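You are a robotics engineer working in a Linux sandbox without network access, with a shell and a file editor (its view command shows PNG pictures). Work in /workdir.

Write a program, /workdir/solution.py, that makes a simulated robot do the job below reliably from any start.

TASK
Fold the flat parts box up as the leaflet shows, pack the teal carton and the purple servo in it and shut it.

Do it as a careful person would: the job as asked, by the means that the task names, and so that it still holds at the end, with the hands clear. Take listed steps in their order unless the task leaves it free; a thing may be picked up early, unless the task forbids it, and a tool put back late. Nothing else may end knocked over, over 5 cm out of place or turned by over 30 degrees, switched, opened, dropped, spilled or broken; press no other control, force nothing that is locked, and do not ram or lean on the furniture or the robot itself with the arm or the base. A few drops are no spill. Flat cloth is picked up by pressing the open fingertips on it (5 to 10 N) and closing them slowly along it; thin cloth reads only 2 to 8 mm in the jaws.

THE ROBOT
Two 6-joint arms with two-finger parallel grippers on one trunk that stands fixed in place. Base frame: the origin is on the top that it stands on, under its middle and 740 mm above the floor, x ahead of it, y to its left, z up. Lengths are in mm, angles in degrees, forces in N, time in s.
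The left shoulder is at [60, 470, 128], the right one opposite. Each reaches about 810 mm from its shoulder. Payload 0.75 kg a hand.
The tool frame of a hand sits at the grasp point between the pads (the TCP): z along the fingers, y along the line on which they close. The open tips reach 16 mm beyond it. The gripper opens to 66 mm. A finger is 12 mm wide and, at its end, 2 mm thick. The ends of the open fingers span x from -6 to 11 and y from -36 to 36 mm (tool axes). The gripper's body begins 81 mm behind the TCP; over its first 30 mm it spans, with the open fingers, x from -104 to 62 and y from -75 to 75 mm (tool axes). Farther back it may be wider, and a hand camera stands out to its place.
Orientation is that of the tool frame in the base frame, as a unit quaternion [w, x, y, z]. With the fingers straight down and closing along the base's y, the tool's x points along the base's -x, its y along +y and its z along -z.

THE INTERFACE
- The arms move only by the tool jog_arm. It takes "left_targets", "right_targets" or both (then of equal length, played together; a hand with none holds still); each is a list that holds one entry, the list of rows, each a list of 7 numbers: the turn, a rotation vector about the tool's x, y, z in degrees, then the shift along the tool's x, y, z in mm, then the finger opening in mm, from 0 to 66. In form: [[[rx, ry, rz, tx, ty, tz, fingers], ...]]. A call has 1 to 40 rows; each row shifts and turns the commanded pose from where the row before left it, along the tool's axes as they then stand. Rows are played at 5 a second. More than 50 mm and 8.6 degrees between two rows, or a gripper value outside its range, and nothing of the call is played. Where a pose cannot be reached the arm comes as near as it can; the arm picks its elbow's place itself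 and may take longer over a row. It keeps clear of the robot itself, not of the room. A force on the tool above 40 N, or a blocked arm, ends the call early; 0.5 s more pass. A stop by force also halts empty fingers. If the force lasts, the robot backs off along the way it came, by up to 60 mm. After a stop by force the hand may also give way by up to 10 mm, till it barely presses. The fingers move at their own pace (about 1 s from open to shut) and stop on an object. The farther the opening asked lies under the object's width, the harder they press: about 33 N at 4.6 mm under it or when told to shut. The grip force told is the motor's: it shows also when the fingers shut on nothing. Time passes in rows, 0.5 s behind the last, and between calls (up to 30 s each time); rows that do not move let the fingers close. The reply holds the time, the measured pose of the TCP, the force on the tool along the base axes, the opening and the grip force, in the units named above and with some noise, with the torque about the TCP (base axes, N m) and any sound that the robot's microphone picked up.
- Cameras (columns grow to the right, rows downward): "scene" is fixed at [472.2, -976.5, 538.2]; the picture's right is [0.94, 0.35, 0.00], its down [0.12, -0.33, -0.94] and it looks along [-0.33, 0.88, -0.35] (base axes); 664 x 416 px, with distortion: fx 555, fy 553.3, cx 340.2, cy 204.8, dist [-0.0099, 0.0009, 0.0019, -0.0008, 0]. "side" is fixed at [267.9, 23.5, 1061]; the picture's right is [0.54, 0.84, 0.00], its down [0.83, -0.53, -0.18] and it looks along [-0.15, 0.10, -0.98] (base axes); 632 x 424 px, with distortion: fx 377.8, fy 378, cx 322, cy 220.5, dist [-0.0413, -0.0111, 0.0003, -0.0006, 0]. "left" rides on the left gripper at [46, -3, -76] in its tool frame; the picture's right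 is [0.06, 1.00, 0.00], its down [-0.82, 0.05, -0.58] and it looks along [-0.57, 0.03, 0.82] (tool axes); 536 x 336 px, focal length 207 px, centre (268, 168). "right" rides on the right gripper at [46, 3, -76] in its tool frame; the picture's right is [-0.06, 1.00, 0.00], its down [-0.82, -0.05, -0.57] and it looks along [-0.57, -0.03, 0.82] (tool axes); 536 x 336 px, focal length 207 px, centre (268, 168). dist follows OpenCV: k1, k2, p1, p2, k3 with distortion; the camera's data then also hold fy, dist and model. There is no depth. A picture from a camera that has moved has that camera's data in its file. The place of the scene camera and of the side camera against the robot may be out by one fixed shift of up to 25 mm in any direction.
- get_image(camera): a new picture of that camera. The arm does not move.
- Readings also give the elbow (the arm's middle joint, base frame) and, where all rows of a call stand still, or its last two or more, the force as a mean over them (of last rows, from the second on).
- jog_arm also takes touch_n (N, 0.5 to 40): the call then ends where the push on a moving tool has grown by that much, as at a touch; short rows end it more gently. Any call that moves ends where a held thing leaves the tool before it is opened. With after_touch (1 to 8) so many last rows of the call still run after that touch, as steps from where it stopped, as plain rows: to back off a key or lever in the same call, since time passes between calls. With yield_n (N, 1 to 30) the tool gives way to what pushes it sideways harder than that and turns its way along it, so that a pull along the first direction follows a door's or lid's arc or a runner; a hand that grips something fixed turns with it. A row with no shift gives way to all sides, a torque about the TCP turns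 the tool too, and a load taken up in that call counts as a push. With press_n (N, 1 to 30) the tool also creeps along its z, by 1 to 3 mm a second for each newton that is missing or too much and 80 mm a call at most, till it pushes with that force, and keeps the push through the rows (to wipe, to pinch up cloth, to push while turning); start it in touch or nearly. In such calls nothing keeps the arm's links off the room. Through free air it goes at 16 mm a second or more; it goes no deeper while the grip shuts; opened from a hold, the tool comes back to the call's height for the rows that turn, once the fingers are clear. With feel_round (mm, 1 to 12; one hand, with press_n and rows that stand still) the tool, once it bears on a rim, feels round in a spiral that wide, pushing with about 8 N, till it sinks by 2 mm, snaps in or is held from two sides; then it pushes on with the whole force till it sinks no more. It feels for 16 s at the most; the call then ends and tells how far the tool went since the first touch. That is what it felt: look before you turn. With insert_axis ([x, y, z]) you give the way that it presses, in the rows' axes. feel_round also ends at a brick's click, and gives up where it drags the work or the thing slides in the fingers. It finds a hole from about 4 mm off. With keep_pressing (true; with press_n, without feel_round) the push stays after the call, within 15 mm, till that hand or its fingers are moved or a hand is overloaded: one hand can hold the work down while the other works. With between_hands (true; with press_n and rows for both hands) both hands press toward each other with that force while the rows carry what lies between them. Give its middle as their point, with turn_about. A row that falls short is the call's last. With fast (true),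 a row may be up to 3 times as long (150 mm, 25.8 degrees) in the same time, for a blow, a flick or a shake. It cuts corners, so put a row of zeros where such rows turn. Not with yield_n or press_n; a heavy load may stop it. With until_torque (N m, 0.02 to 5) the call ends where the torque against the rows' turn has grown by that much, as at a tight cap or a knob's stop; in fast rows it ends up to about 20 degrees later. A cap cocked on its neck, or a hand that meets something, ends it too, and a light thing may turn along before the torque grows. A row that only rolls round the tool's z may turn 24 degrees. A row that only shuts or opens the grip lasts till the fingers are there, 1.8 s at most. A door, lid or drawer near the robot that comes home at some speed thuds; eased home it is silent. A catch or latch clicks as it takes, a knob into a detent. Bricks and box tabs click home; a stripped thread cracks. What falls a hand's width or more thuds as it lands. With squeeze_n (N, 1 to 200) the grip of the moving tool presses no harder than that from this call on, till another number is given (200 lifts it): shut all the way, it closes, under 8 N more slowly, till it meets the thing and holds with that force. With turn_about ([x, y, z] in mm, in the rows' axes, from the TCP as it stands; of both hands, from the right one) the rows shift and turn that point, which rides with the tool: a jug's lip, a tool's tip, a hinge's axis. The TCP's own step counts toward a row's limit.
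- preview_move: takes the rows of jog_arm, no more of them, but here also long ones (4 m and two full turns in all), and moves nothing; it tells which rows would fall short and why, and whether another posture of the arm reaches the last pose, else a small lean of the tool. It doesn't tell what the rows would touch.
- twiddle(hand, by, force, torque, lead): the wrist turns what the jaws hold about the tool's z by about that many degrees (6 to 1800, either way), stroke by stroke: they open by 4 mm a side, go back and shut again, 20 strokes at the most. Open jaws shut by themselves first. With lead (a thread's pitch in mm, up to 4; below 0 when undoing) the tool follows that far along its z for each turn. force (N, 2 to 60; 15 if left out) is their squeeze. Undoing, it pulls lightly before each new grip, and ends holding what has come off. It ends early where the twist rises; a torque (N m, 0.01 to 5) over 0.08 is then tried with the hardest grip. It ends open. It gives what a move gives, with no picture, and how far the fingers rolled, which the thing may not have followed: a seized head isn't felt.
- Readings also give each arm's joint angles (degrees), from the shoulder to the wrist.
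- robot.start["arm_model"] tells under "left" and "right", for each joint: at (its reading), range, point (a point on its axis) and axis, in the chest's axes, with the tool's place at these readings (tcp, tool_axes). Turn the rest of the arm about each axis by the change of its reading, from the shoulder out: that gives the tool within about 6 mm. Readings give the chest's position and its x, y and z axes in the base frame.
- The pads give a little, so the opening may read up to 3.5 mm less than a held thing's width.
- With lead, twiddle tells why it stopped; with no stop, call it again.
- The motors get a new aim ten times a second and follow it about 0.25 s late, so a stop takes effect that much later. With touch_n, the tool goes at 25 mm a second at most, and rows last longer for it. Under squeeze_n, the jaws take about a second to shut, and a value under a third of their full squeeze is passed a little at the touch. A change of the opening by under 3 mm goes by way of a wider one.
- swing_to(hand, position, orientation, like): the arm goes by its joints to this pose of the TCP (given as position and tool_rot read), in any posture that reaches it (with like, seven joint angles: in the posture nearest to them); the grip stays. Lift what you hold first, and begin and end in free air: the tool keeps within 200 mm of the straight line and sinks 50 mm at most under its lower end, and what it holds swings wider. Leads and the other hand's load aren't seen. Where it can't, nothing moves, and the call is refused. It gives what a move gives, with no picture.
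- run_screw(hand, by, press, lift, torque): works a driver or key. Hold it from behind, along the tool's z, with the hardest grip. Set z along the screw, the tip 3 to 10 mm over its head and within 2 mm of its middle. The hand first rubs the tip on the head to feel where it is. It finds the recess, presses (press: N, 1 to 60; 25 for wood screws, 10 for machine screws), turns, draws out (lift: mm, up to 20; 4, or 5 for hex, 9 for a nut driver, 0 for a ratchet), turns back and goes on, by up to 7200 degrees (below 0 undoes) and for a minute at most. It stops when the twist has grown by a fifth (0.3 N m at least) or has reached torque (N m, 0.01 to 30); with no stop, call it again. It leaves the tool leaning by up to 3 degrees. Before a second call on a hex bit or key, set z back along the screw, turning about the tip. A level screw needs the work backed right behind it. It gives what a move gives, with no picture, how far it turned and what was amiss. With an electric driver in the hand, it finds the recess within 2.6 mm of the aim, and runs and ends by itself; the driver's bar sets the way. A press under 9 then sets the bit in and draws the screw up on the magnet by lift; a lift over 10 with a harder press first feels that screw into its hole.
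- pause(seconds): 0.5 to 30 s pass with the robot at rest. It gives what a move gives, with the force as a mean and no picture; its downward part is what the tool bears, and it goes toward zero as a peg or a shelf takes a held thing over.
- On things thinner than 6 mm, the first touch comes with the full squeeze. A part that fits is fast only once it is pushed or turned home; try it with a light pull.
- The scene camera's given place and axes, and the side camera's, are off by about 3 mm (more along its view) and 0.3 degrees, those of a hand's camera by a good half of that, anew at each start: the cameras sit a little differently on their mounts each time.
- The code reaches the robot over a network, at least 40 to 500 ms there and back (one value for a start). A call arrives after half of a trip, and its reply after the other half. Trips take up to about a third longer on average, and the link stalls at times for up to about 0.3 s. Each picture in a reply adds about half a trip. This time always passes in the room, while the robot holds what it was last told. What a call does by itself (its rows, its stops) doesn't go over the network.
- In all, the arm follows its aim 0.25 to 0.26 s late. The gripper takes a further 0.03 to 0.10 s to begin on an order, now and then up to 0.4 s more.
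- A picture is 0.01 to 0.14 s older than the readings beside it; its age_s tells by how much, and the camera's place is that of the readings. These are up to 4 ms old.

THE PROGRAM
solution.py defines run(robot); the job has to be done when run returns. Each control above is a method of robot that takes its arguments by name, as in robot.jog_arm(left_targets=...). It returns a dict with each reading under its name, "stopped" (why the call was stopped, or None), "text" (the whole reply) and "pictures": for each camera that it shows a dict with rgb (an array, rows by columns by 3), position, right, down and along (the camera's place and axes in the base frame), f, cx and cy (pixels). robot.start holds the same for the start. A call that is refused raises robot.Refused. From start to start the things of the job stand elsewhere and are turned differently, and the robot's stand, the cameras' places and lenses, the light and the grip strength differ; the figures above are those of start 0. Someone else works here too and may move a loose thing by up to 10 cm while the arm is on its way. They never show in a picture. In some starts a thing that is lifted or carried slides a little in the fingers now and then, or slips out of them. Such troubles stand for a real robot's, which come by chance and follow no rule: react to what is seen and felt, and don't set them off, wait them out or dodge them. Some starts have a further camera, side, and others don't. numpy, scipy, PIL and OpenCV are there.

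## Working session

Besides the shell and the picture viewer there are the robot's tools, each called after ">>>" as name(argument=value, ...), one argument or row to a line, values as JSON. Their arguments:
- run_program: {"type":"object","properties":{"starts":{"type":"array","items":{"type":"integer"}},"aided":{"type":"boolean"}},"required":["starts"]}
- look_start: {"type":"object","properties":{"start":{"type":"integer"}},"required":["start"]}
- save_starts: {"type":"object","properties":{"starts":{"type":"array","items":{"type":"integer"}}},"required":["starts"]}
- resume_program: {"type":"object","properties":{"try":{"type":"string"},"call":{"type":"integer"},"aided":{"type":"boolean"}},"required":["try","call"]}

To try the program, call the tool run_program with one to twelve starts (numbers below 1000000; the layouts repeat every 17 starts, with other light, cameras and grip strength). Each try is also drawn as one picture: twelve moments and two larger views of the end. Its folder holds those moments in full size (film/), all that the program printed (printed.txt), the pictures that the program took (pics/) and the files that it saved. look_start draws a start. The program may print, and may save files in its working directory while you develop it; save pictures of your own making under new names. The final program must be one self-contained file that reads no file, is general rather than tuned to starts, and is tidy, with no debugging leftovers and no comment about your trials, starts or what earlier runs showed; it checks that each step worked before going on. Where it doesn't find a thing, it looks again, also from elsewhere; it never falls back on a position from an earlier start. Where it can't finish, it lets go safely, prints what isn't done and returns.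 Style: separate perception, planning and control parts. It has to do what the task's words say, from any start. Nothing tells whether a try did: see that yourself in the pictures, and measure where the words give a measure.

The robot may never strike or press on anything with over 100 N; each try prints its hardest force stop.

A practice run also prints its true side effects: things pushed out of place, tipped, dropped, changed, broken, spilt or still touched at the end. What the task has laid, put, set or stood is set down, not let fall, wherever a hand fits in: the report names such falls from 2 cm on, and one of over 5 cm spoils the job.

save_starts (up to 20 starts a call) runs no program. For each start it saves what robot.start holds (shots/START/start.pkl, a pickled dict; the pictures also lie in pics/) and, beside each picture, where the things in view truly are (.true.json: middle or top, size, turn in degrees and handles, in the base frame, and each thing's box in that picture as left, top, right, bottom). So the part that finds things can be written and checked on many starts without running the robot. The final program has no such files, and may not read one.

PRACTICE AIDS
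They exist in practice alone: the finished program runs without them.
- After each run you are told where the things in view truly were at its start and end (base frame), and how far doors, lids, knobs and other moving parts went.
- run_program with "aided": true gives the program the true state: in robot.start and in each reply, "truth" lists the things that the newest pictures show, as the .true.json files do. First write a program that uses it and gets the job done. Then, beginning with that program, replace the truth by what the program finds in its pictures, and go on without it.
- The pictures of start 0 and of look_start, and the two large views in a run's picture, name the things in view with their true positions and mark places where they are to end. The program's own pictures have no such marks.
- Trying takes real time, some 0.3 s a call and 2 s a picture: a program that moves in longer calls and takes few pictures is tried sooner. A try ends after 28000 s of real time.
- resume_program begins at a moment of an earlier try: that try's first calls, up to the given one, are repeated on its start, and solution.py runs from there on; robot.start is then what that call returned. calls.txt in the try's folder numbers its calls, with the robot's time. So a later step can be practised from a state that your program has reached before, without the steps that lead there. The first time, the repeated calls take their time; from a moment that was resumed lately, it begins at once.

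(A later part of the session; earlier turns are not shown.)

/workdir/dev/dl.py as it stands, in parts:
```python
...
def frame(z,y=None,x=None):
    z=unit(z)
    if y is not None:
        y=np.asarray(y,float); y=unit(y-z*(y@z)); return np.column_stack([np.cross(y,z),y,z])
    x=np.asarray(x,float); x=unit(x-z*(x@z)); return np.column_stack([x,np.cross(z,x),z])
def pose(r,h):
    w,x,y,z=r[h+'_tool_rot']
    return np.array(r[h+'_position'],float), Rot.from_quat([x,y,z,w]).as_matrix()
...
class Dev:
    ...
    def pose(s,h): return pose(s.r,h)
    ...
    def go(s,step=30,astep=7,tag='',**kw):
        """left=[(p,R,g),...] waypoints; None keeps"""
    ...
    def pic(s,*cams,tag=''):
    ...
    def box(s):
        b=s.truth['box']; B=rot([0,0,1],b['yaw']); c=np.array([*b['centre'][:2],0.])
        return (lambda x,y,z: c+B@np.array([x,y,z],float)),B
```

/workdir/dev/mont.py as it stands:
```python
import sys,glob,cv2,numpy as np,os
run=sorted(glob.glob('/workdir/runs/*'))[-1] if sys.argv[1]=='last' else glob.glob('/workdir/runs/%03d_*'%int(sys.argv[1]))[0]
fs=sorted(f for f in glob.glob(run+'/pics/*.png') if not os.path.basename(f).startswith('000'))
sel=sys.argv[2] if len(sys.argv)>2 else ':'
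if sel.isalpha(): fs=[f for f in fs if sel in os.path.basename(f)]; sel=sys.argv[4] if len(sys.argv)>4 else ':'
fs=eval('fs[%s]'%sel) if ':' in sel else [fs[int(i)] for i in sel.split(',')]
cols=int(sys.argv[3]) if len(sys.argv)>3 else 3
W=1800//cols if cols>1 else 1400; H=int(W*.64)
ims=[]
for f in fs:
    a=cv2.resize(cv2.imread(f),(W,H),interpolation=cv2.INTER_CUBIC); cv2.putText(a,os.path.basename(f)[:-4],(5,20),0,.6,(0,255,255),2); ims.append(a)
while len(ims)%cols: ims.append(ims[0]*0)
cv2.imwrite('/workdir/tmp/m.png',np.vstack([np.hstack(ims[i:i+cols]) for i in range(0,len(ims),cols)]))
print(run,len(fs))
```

>>> run_program(
  starts=[12],
  aided=true,
)

```text
start 12: the program ran to its end; ended at 30 s after 19 calls; force stops 0; side effects: none; picture: runs/004_start12/film.png
truly, at the start (base frame, mm): flat parts box middle [150.0, -128.0, 2.0], turned 172.0 degrees; teal carton middle [18.0, 239.0, 8.0], turned 15.0 degrees; flat parts box inside top [150.0, -130.0, 3.0], turned 172.0 degrees; purple servo middle [119.0, 213.0, 10.0], turned -28.0 degrees; red t-shirt middle [337.0, 247.0, 40.0]; flat parts box left side middle [270.0, -146.0, 2.0], turned to 0.0 degrees (shut 90.0, open 0.0); box leaflet middle [475.0, -232.0, 133.0], turned -89.0 degrees; flat parts box left front ear middle [285.0, -40.0, 2.0], turned to -0.0 degrees (shut 90.0, open 0.0); white basket middle [325.0, 265.0, 30.0], turned -90.0 degrees; flat parts box left back ear middle [254.0, -253.0, 2.0], turned to 0.0 degrees (shut 90.0, open 0.0); flat parts box front wall middle [167.0, -19.0, 2.0], turned to -0.0 degrees (shut 90.0, open 0.0); flat parts box wall top middle [171.0, 13.0, 2.0], turned to -0.0 degrees (shut 90.0, open 0.0); flat parts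 box inner wall middle [176.0, 45.0, 2.0], turned to -0.0 degrees (shut 90.0, open 0.0); flat parts box back wall middle [134.0, -238.0, 2.0], turned to -0.0 degrees (shut 90.0, open 0.0); flat parts box left lid wing middle [226.0, -362.0, 2.0], turned to 0.0 degrees (shut 90.0, open 0.0); flat parts box right side middle [31.0, -111.0, 2.0], turned to -0.0 degrees (shut 90.0, open 0.0)
truly, at the end (base frame, mm): flat parts box middle [150.0, -128.0, 2.0], turned 172.0 degrees; teal carton middle [18.0, 239.0, 8.0], turned 15.0 degrees; flat parts box inside top [150.0, -130.0, 3.0], turned 172.0 degrees; purple servo middle [119.0, 213.0, 10.0], turned -28.0 degrees; flat parts box left side middle [270.0, -146.0, 2.0], turned to 0.0 degrees (shut 90.0, open 0.0); flat parts box left back ear middle [254.0, -253.0, 2.0], turned to 0.0 degrees (shut 90.0, open 0.0); flat parts box left front ear middle [285.0, -40.0, 2.0], turned to -0.0 degrees (shut 90.0, open 0.0); flat parts box back wall middle [134.0, -238.0, 2.0], turned to -0.0 degrees (shut 90.0, open 0.0); flat parts box front wall middle [167.0, -19.0, 2.0], turned to -0.0 degrees (shut 90.0, open 0.0); flat parts box wall top middle [171.0, 13.0, 2.0], turned to -0.0 degrees (shut 90.0, open 0.0); red t-shirt middle [337.0, 247.0, 40.0]; box leaflet middle [475.0, -232.0, 133.0], turned -89.0 degrees; flat parts box inner wall middle [176.0, 45.0, 2.0], turned to -0.0 degrees (shut 90.0, open 0.0); flat parts box right side middle [31.0, -111.0, 2.0], turned to -0.0 degrees (shut 90.0, open 0.0); flat parts box left lid wing middle [226.0, -362.0, 2.0], turned to 0.0 degrees (shut 90.0, open 0.0); white basket middle [325.0, 265.0, 30.0], turned -90.0 degrees
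truly, parts that move: flat parts box left side turns from 90 (shut) to 0 (open) degrees: 0 at the start, 0 to 0 on the way, 0 at the end; flat parts box left front ear turns from 90 (shut) to 0 (open) degrees: -0 at the start, -0 to -0 on the way, -0 at the end; flat parts box left back ear turns from 90 (shut) to 0 (open) degrees: 0 at the start, 0 to 0 on the way, 0 at the end; flat parts box front wall turns from 90 (shut) to 0 (open) degrees: -0 at the start, -0 to -0 on the way, -0 at the end; flat parts box wall top turns from 90 (shut) to 0 (open) degrees: -0 at the start, -0 to -0 on the way, -0 at the end; flat parts box inner wall turns from 90 (shut) to 0 (open) degrees: -0 at the start, -0 to -0 on the way, -0 at the end; flat parts box back wall turns from 90 (shut) to 0 (open) degrees: -0 at the start, -0 to -0 on the way, -0 at the end; flat parts box left lid wing turns from 90 (shut) to 0 (open) degrees: 0 at the start, 0 to 0 on the way, 0 at the end
[1.3|1]  left p[252.4 197.1 258. ] dp[ 2.4 -2.9 -2. ] dr[ 0.1  0.  -0.3] F[ 6.  -7.9  3.2] g65.8/0.0 q[55 -4 90  0 95 54]  
[1.3|1]  right p[ 252.9 -118.5  196.3] dp[ 2.9  1.5 -3.7] dr[-0.7  0.3  0.3] F[ 6.7 11.4  3.4] g65.9/0.0 q[61  9 85  0 87 61]  
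[5.5|5]  left p[250.8  60.2 203.7] dp[0.8 0.2 3.7] dr[-0.5 -0.8  0.1] F[-0.9 -1.2  3.9] g65.8/0.1 q[ 51  -5 122  78  34 -97]  
   PIC 1  ([150.0, -128.0, 2.0], 172.0, 0) {}
[8.1|9]  right p[ 251.6 -119.9  195.5] dp[ 1.6  0.1 -4.5] dr[-0.7  0.5 -0.6] F[4.2 6.7 0.3] g65.9/0.0 q[61  8 86  0 87 17]  
   PIC 2  ([150.0, -128.0, 2.0], 172.0, 0) {}
[10.8|12]  right p[ 251.4 -119.9  195.8] dp[ 1.4  0.1 -4.2] dr[-0.7  0.4 -0.5] F[4.3 6.7 0.5] g65.9/0.1 q[ 61   8  86   0  87 -28]  
   PIC 3  ([150.0, -128.0, 2.0], 172.0, 0) {}
[13.8|16]  right p[ 251.3 -119.9  196.3] dp[ 1.3  0.1 -3.7] dr[-0.6  0.4 -0.2] F[ 3.1  6.9 -0.7] g0.2/22.8 q[ 61   8  86   0  87 -28]  
   PIC 4  ([150.0, -128.0, 2.0], 172.0, 0) {}
[17.6|21]  right p[ 251.  -119.7  196.1] dp[ 1.   0.3 -3.9] dr[-0.6  0.3  0. ] F[ 5.9 10.7  3.5] g0.2/22.9 q[61  8 86  0 87 61]  
   PIC 5  ([150.0, -128.0, 2.0], 172.0, 0) {}
[20.5|25]  left p[249.5 151.7 259.6] dp[-0.5  1.7 -0.4] dr[-0.3 -0.3 -0.2] F[-5.1  7.9 -7.6] g65.8/0.1 q[ 56  -4  90   6  85 -34]  
[22.5|27]  right p[ 397.1 -102.2  171.5] dp[-2.9 -2.2  1.5] dr[-0.1  0.4 -0.1] F[-7.4 -9.3 -2.5] g66.1/0.1 q[ 55  18  79 -21  70  60]  
   PIC 6  ([150.0, -128.0, 2.0], 172.0, 0) {}
[24.7|30]  right p[ 400.6 -228.2  165.9] dp[ 0.6  1.8 -4.1] dr[-0.4  0.6 -0.2] F[7.8 7.8 0.5] g66.1/0.0 q[ 43   1 104 -19  59  51]  
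   PIC 7  ([150.0, -128.0, 2.0], 172.0, 0) {}
[27.0|33]  right p[ 399.8 -359.   167.2] dp[-0.2  1.  -2.8] dr[ 0.1  0.7 -0.1] F[9.3 3.5 1.2] g66.1/0.0 q[ 23 -12 118 -11  52  28]  
   PIC 8  ([150.0, -128.0, 2.0], 172.0, 0) {}
[30.0|37]  right p[ 249.4 -153.5  170.8] dp[-0.6 -3.5  0.8] dr[ 0.2 -0.8  0.2] F[-3.9 -6.8 -3.5] g66.1/0.0 q[59  2 98  0 79 59]
```

```bash
cd /workdir && python3 dev/mont.py last : 2
```

```text
/workdir/runs/004_start12 8
```

View /workdir/tmp/m.png

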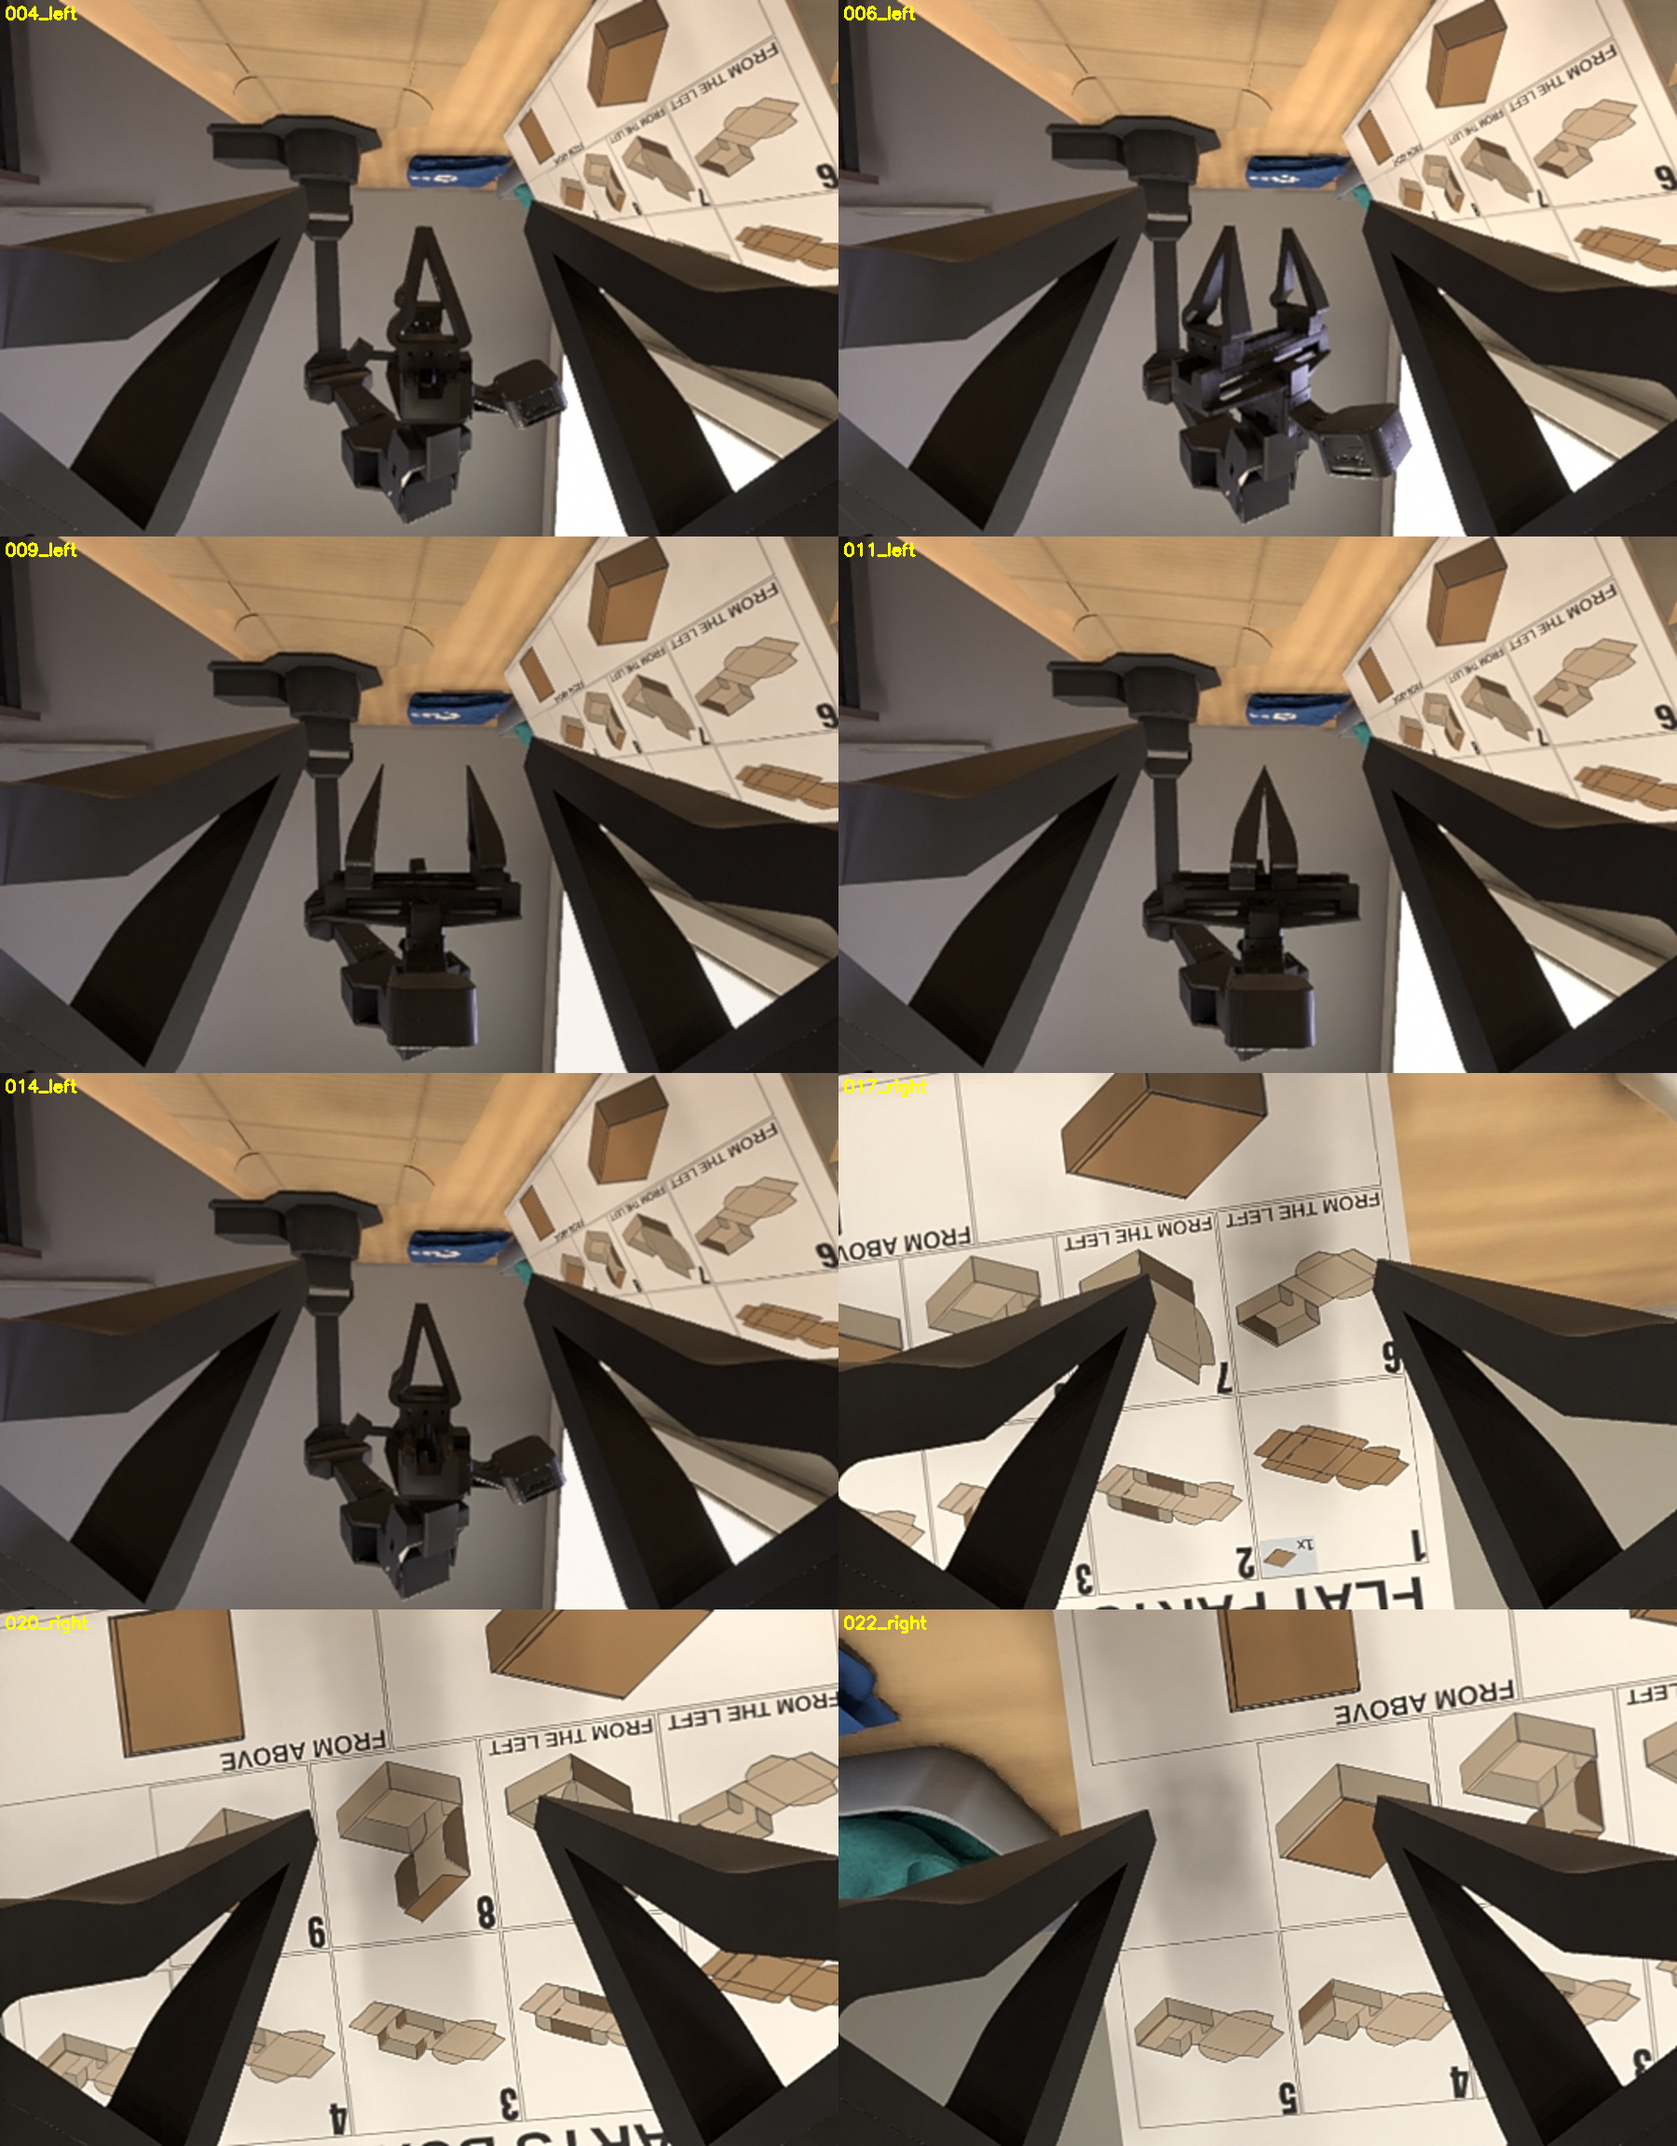

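```bash
cd /workdir && python3 -c "
import cv2,numpy as np
def c(f,x,y,w=130,h=100):
    a=cv2.imread('runs/004_start12/pics/'+f+'.png'); a=cv2.getRectSubPix(a,(w,h),(x,y)); return cv2.resize(a[::-1,::-1],(585,450),interpolation=cv2.INTER_LANCZOS4)
s=536/853
ims=[c('017_right',500*s,(1480-1092)*s),c('017_right',340*s,(1520-1092)*s),c('020_right',435*s,(2070-1638)*s),c('022_right',540*s,(2050-1638)*s),c('022_right',375*s,(2070-1638)*s),c('017_right',480*s,(1320-1092)*s),c('017_right',320*s,(1340-1092)*s),c('020_right',410*s,(1870-1638)*s,156,120),c('022_right',510*s,(1850-1638)*s)]
cv2.imwrite('tmp/a.png',np.vstack([np.hstack(ims[r*3:r*3+3]) for r in range(3)]))
"
```

```text
(no output)
```

View /workdir/tmp/a.png

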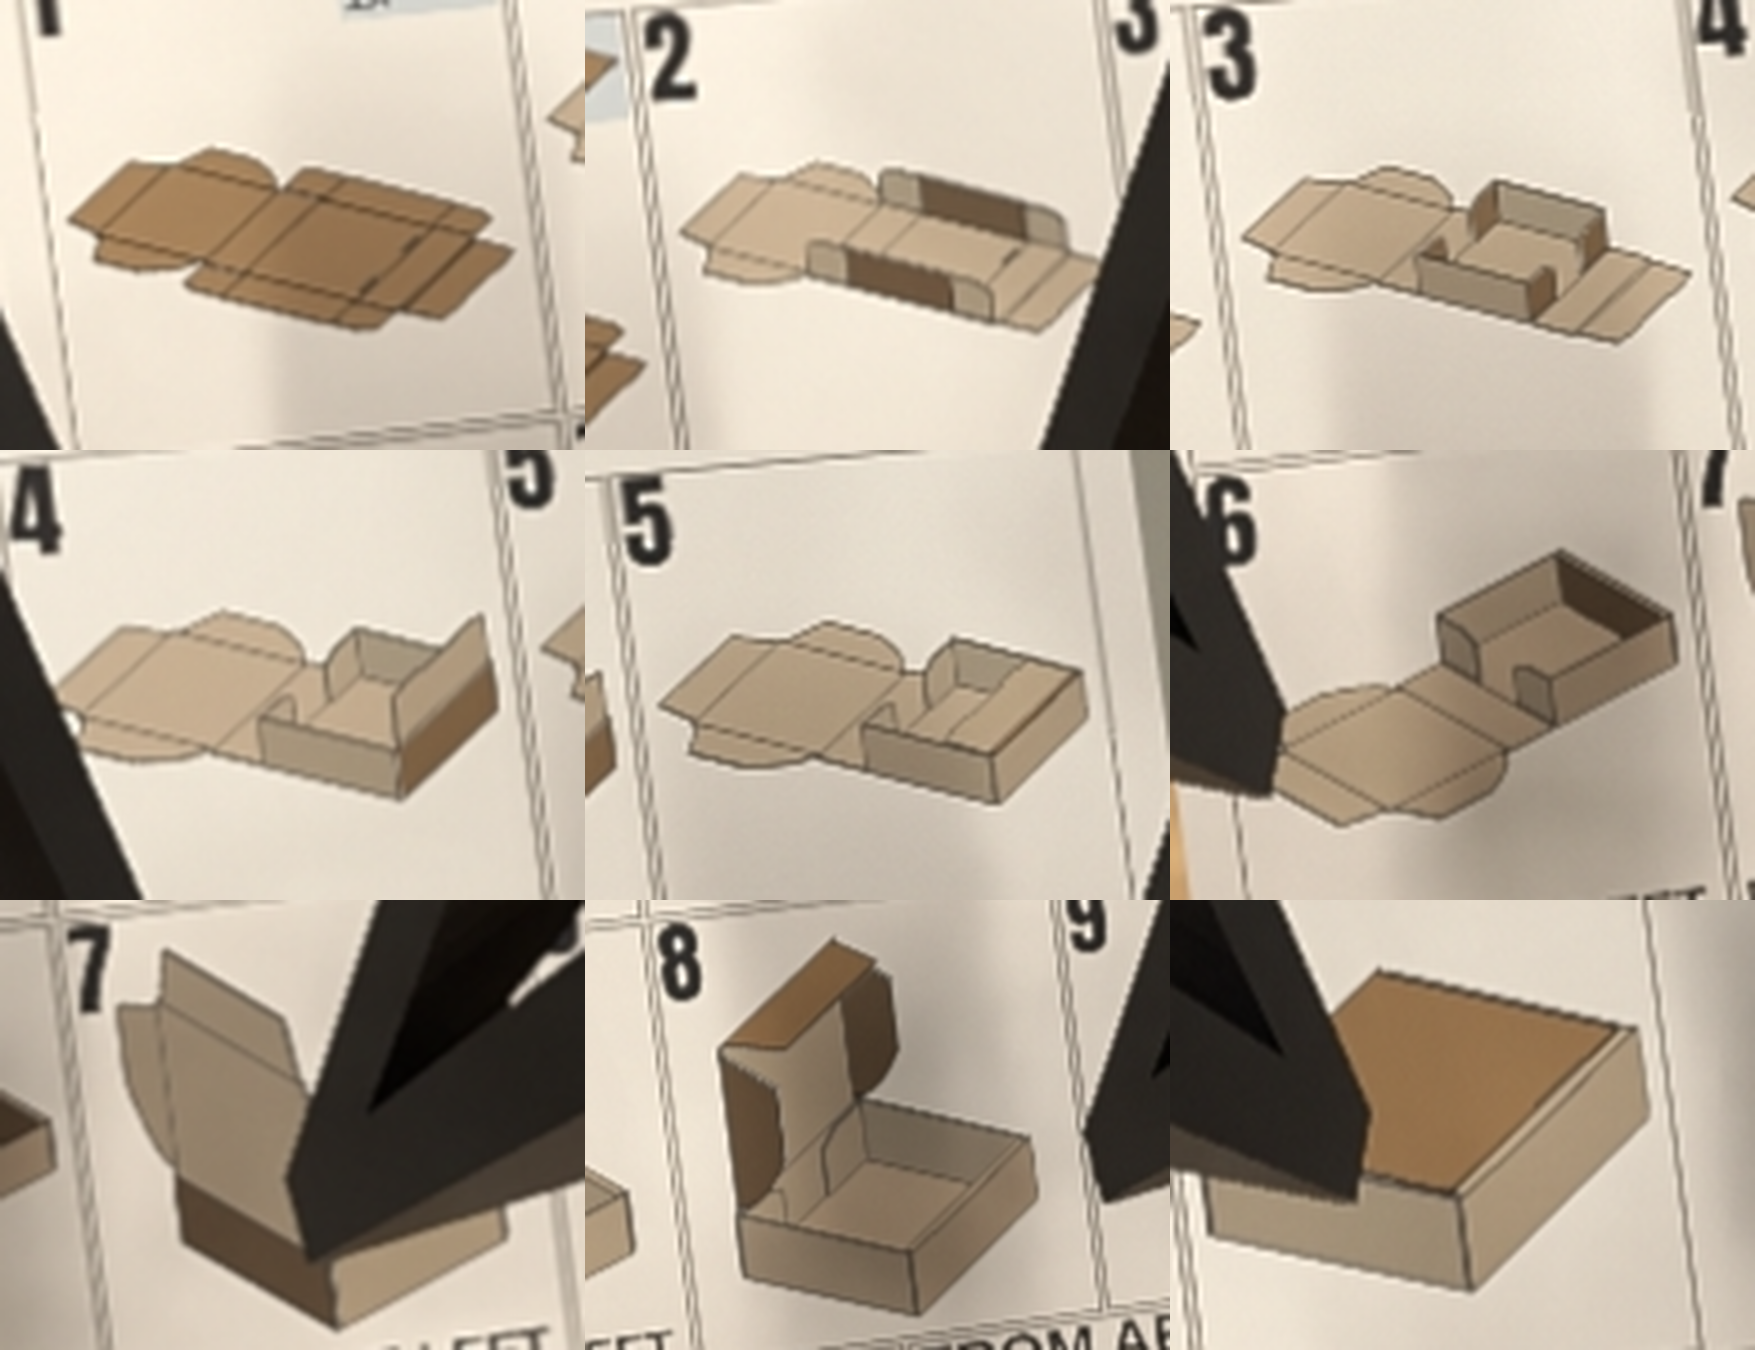

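```bash
cd /workdir && cat >> dev/dl.py <<'E'
def tcp(tip,R,fy=0,fx=0):
    return np.asarray(tip,float)-R@np.array([fx,fy,15.5])
E
cat > solution.py <<'E'
import sys; sys.path.insert(0,'/workdir/dev')
from dl import *
def run(robot):
    d=Dev(robot)
    P,B=d.box()
    RL=frame(B@[0,.6,-1],x=B@[0,-1,0])
    RL=frame(B@[0,.6,-1],x=B@[0,1,0])
    RR=frame(B@[.3,0,-1],x=B@[0,1,0])
    d.go(right=[(tcp(P(-162,20,60),RR),RR,0)], left=[(tcp(P(20,-55,80),RL),RL,0)])
    d.go(left=[(tcp(P(20,-55,25),RL),RL,0)]); d.pic('left','side')
    d.go(left=[(tcp(P(20,-55,-15),RL),RL,0)],step=5,touch_n=4,tag='hold')
    d.go(left=[(d.cmd['left'][0]+[0,0,-10],),(None,),(None,)],step=5,tag='press')
    d.go(right=[(tcp(P(-162,20,20),RR),RR,0)]); d.pic('right')
    d.go(right=[(tcp(P(-162,20,-15),RR),RR,0)],step=5,touch_n=4,tag='table'); d.pic('right')
    z=d.pose('right')[0][2]-tcp(P(0,0,0),RR)[2]
    print('z',z)
    for x in (-152,-148,-144,-140):
        d.go(right=[(tcp(P(x,20,z),RR),RR,0),(None,)],step=3,tag='in%d'%x); d.pic('right')
    for a in (5,10,20,35,50,70,90):
        r=50; 
        d.go(right=[(tcp(P(-91.5-r*np.cos(np.radians(a)),20,z+r*np.sin(np.radians(a))),RR),RR,0),(None,)],step=3,tag='arc%d'%a); d.pic('right')
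    d.pic('left','side','scene')
    d.go(right=[(tcp(P(-170,20,80),RR),RR,0),(None,)],tag='away'); d.pic('right','side')
    robot.pause(seconds=5); d.pic('side')
E
```

```text
(no output)
```

>>> run_program(
  starts=[12],
  aided=true,
)

```text
start 12: the program ran to its end; ended at 47 s after 40 calls; force stops 0; side effects: post box is still touched; picture: runs/005_start12/film.png
truly, at the start (base frame, mm): flat parts box middle [150.0, -128.0, 2.0], turned 172.0 degrees; teal carton middle [18.0, 239.0, 8.0], turned 15.0 degrees; flat parts box inside top [150.0, -130.0, 3.0], turned 172.0 degrees; purple servo middle [119.0, 213.0, 10.0], turned -28.0 degrees; red t-shirt middle [337.0, 247.0, 40.0]; flat parts box left side middle [270.0, -146.0, 2.0], turned to 0.0 degrees (shut 90.0, open 0.0); box leaflet middle [475.0, -232.0, 133.0], turned -89.0 degrees; flat parts box left front ear middle [285.0, -40.0, 2.0], turned to -0.0 degrees (shut 90.0, open 0.0); white basket middle [325.0, 265.0, 30.0], turned -90.0 degrees; flat parts box left back ear middle [254.0, -253.0, 2.0], turned to 0.0 degrees (shut 90.0, open 0.0); flat parts box front wall middle [167.0, -19.0, 2.0], turned to -0.0 degrees (shut 90.0, open 0.0); flat parts box wall top middle [171.0, 13.0, 2.0], turned to -0.0 degrees (shut 90.0, open 0.0); flat parts box inner wall middle [176.0, 45.0, 2.0], turned to -0.0 degrees (shut 90.0, open 0.0); flat parts box back wall middle [134.0, -238.0, 2.0], turned to -0.0 degrees (shut 90.0, open 0.0); flat parts box left lid wing middle [226.0, -362.0, 2.0], turned to 0.0 degrees (shut 90.0, open 0.0); flat parts box right side middle [31.0, -111.0, 2.0], turned to -0.0 degrees (shut 90.0, open 0.0)
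truly, at the end (base frame, mm): flat parts box middle [137.0, -129.0, 2.0], turned 171.0 degrees; teal carton middle [18.0, 239.0, 8.0], turned 15.0 degrees; flat parts box inside top [136.0, -130.0, 3.0], turned 171.0 degrees; purple servo middle [119.0, 213.0, 10.0], turned -28.0 degrees; flat parts box front wall middle [153.0, -19.0, 2.0], turned to 0.0 degrees (shut 90.0, open 0.0); flat parts box wall top middle [158.0, 13.0, 2.0], turned to -0.0 degrees (shut 90.0, open 0.0); flat parts box left side middle [256.0, -147.0, 2.0], turned to 0.0 degrees (shut 90.0, open 0.0); flat parts box inner wall middle [163.0, 44.0, 2.0], turned to -0.0 degrees (shut 90.0, open 0.0); flat parts box right front ear middle [34.0, -4.0, 2.0], turned to 0.0 degrees (shut 90.0, open 0.0); flat parts box right side middle [17.0, -110.0, 2.0], turned to 0.0 degrees (shut 90.0, open 0.0); flat parts box left front ear middle [272.0, -41.0, 2.0], turned to 0.0 degrees (shut 90.0, open 0.0); flat parts box left back ear middle [239.0, -253.0, 2.0], turned to 0.0 degrees (shut 90.0, open 0.0); box leaflet middle [475.0, -232.0, 133.0], turned -89.0 degrees; flat parts box back wall middle [120.0, -238.0, 2.0], turned to -0.0 degrees (shut 90.0, open 0.0); flat parts box right back ear middle [1.0, -217.0, 2.0], turned to 0.0 degrees (shut 90.0, open 0.0); flat parts box left lid wing middle [211.0, -363.0, 2.0], turned to 0.0 degrees (shut 90.0, open 0.0)
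truly, parts that move: flat parts box left side turns from 90 (shut) to 0 (open) degrees: 0 at the start, 0 to 0 on the way, 0 at the end; flat parts box left front ear turns from 90 (shut) to 0 (open) degrees: -0 at the start, -0 to -0 on the way, 0 at the end; flat parts box left back ear turns from 90 (shut) to 0 (open) degrees: 0 at the start, 0 to 0 on the way, 0 at the end; flat parts box front wall turns from 90 (shut) to 0 (open) degrees: -0 at the start, -0 to -0 on the way, 0 at the end; flat parts box wall top turns from 90 (shut) to 0 (open) degrees: -0 at the start, -0 to -0 on the way, -0 at the end; flat parts box inner wall turns from 90 (shut) to 0 (open) degrees: -0 at the start, -0 to -0 on the way, -0 at the end; flat parts box back wall turns from 90 (shut) to 0 (open) degrees: -0 at the start, -0 to -0 on the way, -0 at the end; flat parts box left lid wing turns from 90 (shut) to 0 (open) degrees: 0 at the start, 0 to 0 on the way, 0 at the end
nd): the force on the tool changed by as much as was asked; the commanded pose now l 
   PIC 4  ([151.0, -131.0, 2.0], 172.0, 0) {}
z 1.7536925790721547
[15.5|24] in-152 right p[ 307.5 -171.1   16.6] dp[ 5.4 -1.5  0. ] dr[ 0.  -0.4 -0.5] F[10.2  8.5 -0.2] g0.2/25.1 q[ 44  23 102  14  66 -45]  
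   PIC 5  ([151.0, -131.0, 2.0], 172.0, 0) {}
[17.3|27] in-148 right p[ 305.1 -172.2   16.4] dp[ 6.9 -3.2 -0.2] dr[-0.1 -0.3 -0.7] F[11.6  7.9  1.4] g0.2/24.6 q[ 44  23 102  14  66 -44]  
   PIC 6  ([151.0, -130.0, 2.0], 172.0, 0) {}
[19.1|32] in-144 right p[ 303.3 -173.1   16.7] dp[ 9.1 -4.6  0.1] dr[-0.2 -0.4 -0.9] F[12.2  6.4  1.8] g0.2/24.6 q[ 44  23 103  14  66 -44]  
   PIC 7  ([149.0, -131.0, 2.0], 171.0, 0) {}
[20.9|36] in-140 right p[ 299.4 -173.6   16.6] dp[ 9.1 -5.7  0. ] dr[-0.3 -0.4 -0.9] F[13.6  5.1  0.7] g0.2/24.8 q[ 44  22 103  14  65 -44]  
   PIC 8  ([145.0, -130.0, 2.0], 171.0, 0) {}
[22.8|41] arc5 right p[ 292.1 -170.6   16.9] dp[ 0.5 -2.5 -4.1] dr[-0.8  0.1 -0. ] F[ 5.3  4.8 -4.1] g0.2/24.9 q[ 45  22 103  14  66 -44]  
   PIC 9  ([138.0, -129.0, 2.0], 171.0, 0) {}
[24.6|45] arc10 right p[ 290.  -171.1   19. ] dp[-1.  -3.1 -6.3] dr[-1.   0.5  0. ] F[ 4.6  5.1 -6.5] g0.2/24.4 q[ 46  22 104  14  66 -43]  
   PIC 10  ([137.0, -129.0, 2.0], 171.0, 0) {}
[26.6|49] arc20 right p[ 286.8 -171.2   26.7] dp[-2.  -3.5 -7. ] dr[-1.1  0.7 -0. ] F[ 2.3  2.4 -7.7] g0.2/24.8 q[ 46  21 104  14  68 -43]  
   PIC 11  ([137.0, -129.0, 2.0], 171.0, 0) {}
[29.0|53] arc35 right p[ 281.3 -169.2   38.9] dp[-1.5 -2.3 -6.4] dr[-0.9  0.6 -0.1] F[ 3.2  4.4 -6.7] g0.2/24.6 q[ 47  19 104  14  69 -42]  
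   PIC 12  ([137.0, -129.0, 2.0], 171.0, 0) {}
[31.4|58] arc50 right p[ 275.5 -166.5   49.3] dp[ 1.4 -0.9 -5.6] dr[-0.7  0.2 -0. ] F[ 7.6  8.2 -4.2] g0.2/24.5 q[ 48  18 104  14  70 -41]  
   PIC 13  ([137.0, -129.0, 2.0], 171.0, 0) {}
[34.0|62] arc70 right p[ 261.6 -164.9   59.1] dp[ 2.4 -1.4 -4.5] dr[-0.7  0.3 -0. ] F[ 7.7  8.5 -5.1] g0.2/25.0 q[ 49  15 105  15  70 -39]  
   PIC 14  ([137.0, -129.0, 2.0], 171.0, 0) {}
[36.7|67] arc90 right p[ 242.7 -163.7   62.8] dp[ 0.5 -2.5 -3.8] dr[-0.9  0.5  0.2] F[ 7.9 10.  -2.6] g0.2/24.3 q[ 51  14 107  15  70 -37]  
   PIC 15  ([137.0, -129.0, 2.0], 171.0, 0) {}
   PIC 18  ([137.0, -129.0, 2.0], 171.0, 0) {}
[40.0|75] away right p[ 318.7 -173.4   95.6] dp[-1.3 -1.3  0.8] dr[-0.1  0.2 -0.1] F[-8.7 -7.3 -1. ] g0.2/24.0 q[ 42  18  93  13  80 -43]  
   PIC 20  ([137.0, -129.0, 2.0], 171.0, 0) {}
   PIC 21  ([137.0, -129.0, 2.0], 171.0, 0) {}
```

```bash
cd /workdir && python3 dev/mont.py last : 4; cat $(ls -d runs/*|tail -1)/printed.txt
```

```text
/workdir/runs/005_start12 21
[3.3|3]  left p[138.9 -58.9  91.6] dp[-0.1  4.  -1.7] dr[ 1.  -0.1 -0.3] F[-1.9 10.2  0.5] g0.0/24.9 q[ 78  22  92  16  39 149]  
[3.3|3]  right p[ 312.7 -169.5   80.7] dp[0.6 1.5 5.9] dr[ 0.4 -0.7 -0.1] F[0.4 0.9 3.8] g0.2/24.2 q[ 44  18  96  13  76 -43]  
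[4.5|5]  left p[140.7 -63.5  43.2] dp[ 1.7 -0.6  4.9] dr[ 0.1 -0.5 -0.2] F[ 0.4 -1.7  5.3] g0.0/24.7 q[ 78  26  95  20  31 145]  
   PIC 2  ([150.0, -128.0, 2.0], 172.0, 0) {}
[7.5|10] hold left p[141.3 -64.8  19.7] dp[ 2.3 -1.9 21.4] dr[ 0.1 -0.6  0.1] F[-0.1 -0.7 -2.6] g0.0/24.8 q[ 78  29  96  22  28 143] stopped in row 7 (left hand): the force on the tool changed by as much as was asked; the commanded pose now li 
[9.1|13] press left p[141.5 -65.9  19.6] dp[ 0.2 -1.1  9.9] dr[-0.9 -0.2 -0.2] F[-0.6  2.2  7.1] g0.0/25.0 q[ 78  29  96  23  26 141]  
[10.3|15]  right p[ 313.9 -168.5   44.6] dp[1.8 2.5 9.8] dr[ 0.8 -1.2 -0.2] F[1.5 0.  5.4] g0.2/24.7 q[ 44  21  99  14  70 -44]  
   PIC 3  ([151.0, -130.0, 2.0], 172.0, 0) {}
[13.1|20] table right p[ 314.6 -167.7   16.6] dp[ 2.5  3.3 16.8] dr[ 0.8 -1.  -0.2] F[7.3 6.4 2.3] g0.2/24.7 q[ 43  24 100  14  66 -46] stopped in row 7 (right hand): the force on the tool changed by as much as was asked; the commanded pose now l 
   PIC 4  ([151.0, -131.0, 2.0], 172.0, 0) {}
z 1.7536925790721547
[15.5|24] in-152 right p[ 307.5 -171.1   16.6] dp[ 5.4 -1.5  0. ] dr[ 0.  -0.4 -0.5] F[10.2  8.5 -0.2] g0.2/25.1 q[ 44  23 102  14  66 -45]  
   PIC 5  ([151.0, -131.0, 2.0], 172.0, 0) {}
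[17.3|27] in-148 right p[ 305.1 -172.2   16.4] dp[ 6.9 -3.2 -0.2] dr[-0.1 -0.3 -0.7] F[11.6  7.9  1.4] g0.2/24.6 q[ 44  23 102  14  66 -44]  
   PIC 6  ([151.0, -130.0, 2.0], 172.0, 0) {}
[19.1|32] in-144 right p[ 303.3 -173.1   16.7] dp[ 9.1 -4.6  0.1] dr[-0.2 -0.4 -0.9] F[12.2  6.4  1.8] g0.2/24.6 q[ 44  23 103  14  66 -44]  
   PIC 7  ([149.0, -131.0, 2.0], 171.0, 0) {}
[20.9|36] in-140 right p[ 299.4 -173.6   16.6] dp[ 9.1 -5.7  0. ] dr[-0.3 -0.4 -0.9] F[13.6  5.1  0.7] g0.2/24.8 q[ 44  22 103  14  65 -44]  
   PIC 8  ([145.0, -130.0, 2.0], 171.0, 0) {}
[22.8|41] arc5 right p[ 292.1 -170.6   16.9] dp[ 0.5 -2.5 -4.1] dr[-0.8  0.1 -0. ] F[ 5.3  4.8 -4.1] g0.2/24.9 q[ 45  22 103  14  66 -44]  
   PIC 9  ([138.0, -129.0, 2.0], 171.0, 0) {}
[24.6|45] arc10 right p[ 290.  -171.1   19. ] dp[-1.  -3.1 -6.3] dr[-1.   0.5  0. ] F[ 4.6  5.1 -6.5] g0.2/24.4 q[ 46  22 104  14  66 -43]  
   PIC 10  ([137.0, -129.0, 2.0], 171.0, 0) {}
[26.6|49] arc20 right p[ 286.8 -171.2   26.7] dp[-2.  -3.5 -7. ] dr[-1.1  0.7 -0. ] F[ 2.3  2.4 -7.7] g0.2/24.8 q[ 46  21 104  14  68 -43]  
   PIC 11  ([137.0, -129.0, 2.0], 171.0, 0) {}
[29.0|53] arc35 right p[ 281.3 -169.2   38.9] dp[-1.5 -2.3 -6.4] dr[-0.9  0.6 -0.1] F[ 3.2  4.4 -6.7] g0.2/24.6 q[ 47  19 104  14  69 -42]  
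   PIC 12  ([137.0, -129.0, 2.0], 171.0, 0) {}
[31.4|58] arc50 right p[ 275.5 -166.5   49.3] dp[ 1.4 -0.9 -5.6] dr[-0.7  0.2 -0. ] F[ 7.6  8.2 -4.2] g0.2/24.5 q[ 48  18 104  14  70 -41]  
   PIC 13  ([137.0, -129.0, 2.0], 171.0, 0) {}
[34.0|62] arc70 right p[ 261.6 -164.9   59.1] dp[ 2.4 -1.4 -4.5] dr[-0.7  0.3 -0. ] F[ 7.7  8.5 -5.1] g0.2/25.0 q[ 49  15 105  15  70 -39]  
   PIC 14  ([137.0, -129.0, 2.0], 171.0, 0) {}
[36.7|67] arc90 right p[ 242.7 -163.7   62.8] dp[ 0.5 -2.5 -3.8] dr[-0.9  0.5  0.2] F[ 7.9 10.  -2.6] g0.2/24.3 q[ 51  14 107  15  70 -37]  
   PIC 15  ([137.0, -129.0, 2.0], 171.0, 0) {}
   PIC 18  ([137.0, -129.0, 2.0], 171.0, 0) {}
[40.0|75] away right p[ 318.7 -173.4   95.6] dp[-1.3 -1.3  0.8] dr[-0.1  0.2 -0.1] F[-8.7 -7.3 -1. ] g0.2/24.0 q[ 42  18  93  13  80 -43]  
   PIC 20  ([137.0, -129.0, 2.0], 171.0, 0) {}
   PIC 21  ([137.0, -129.0, 2.0], 171.0, 0) {}
```

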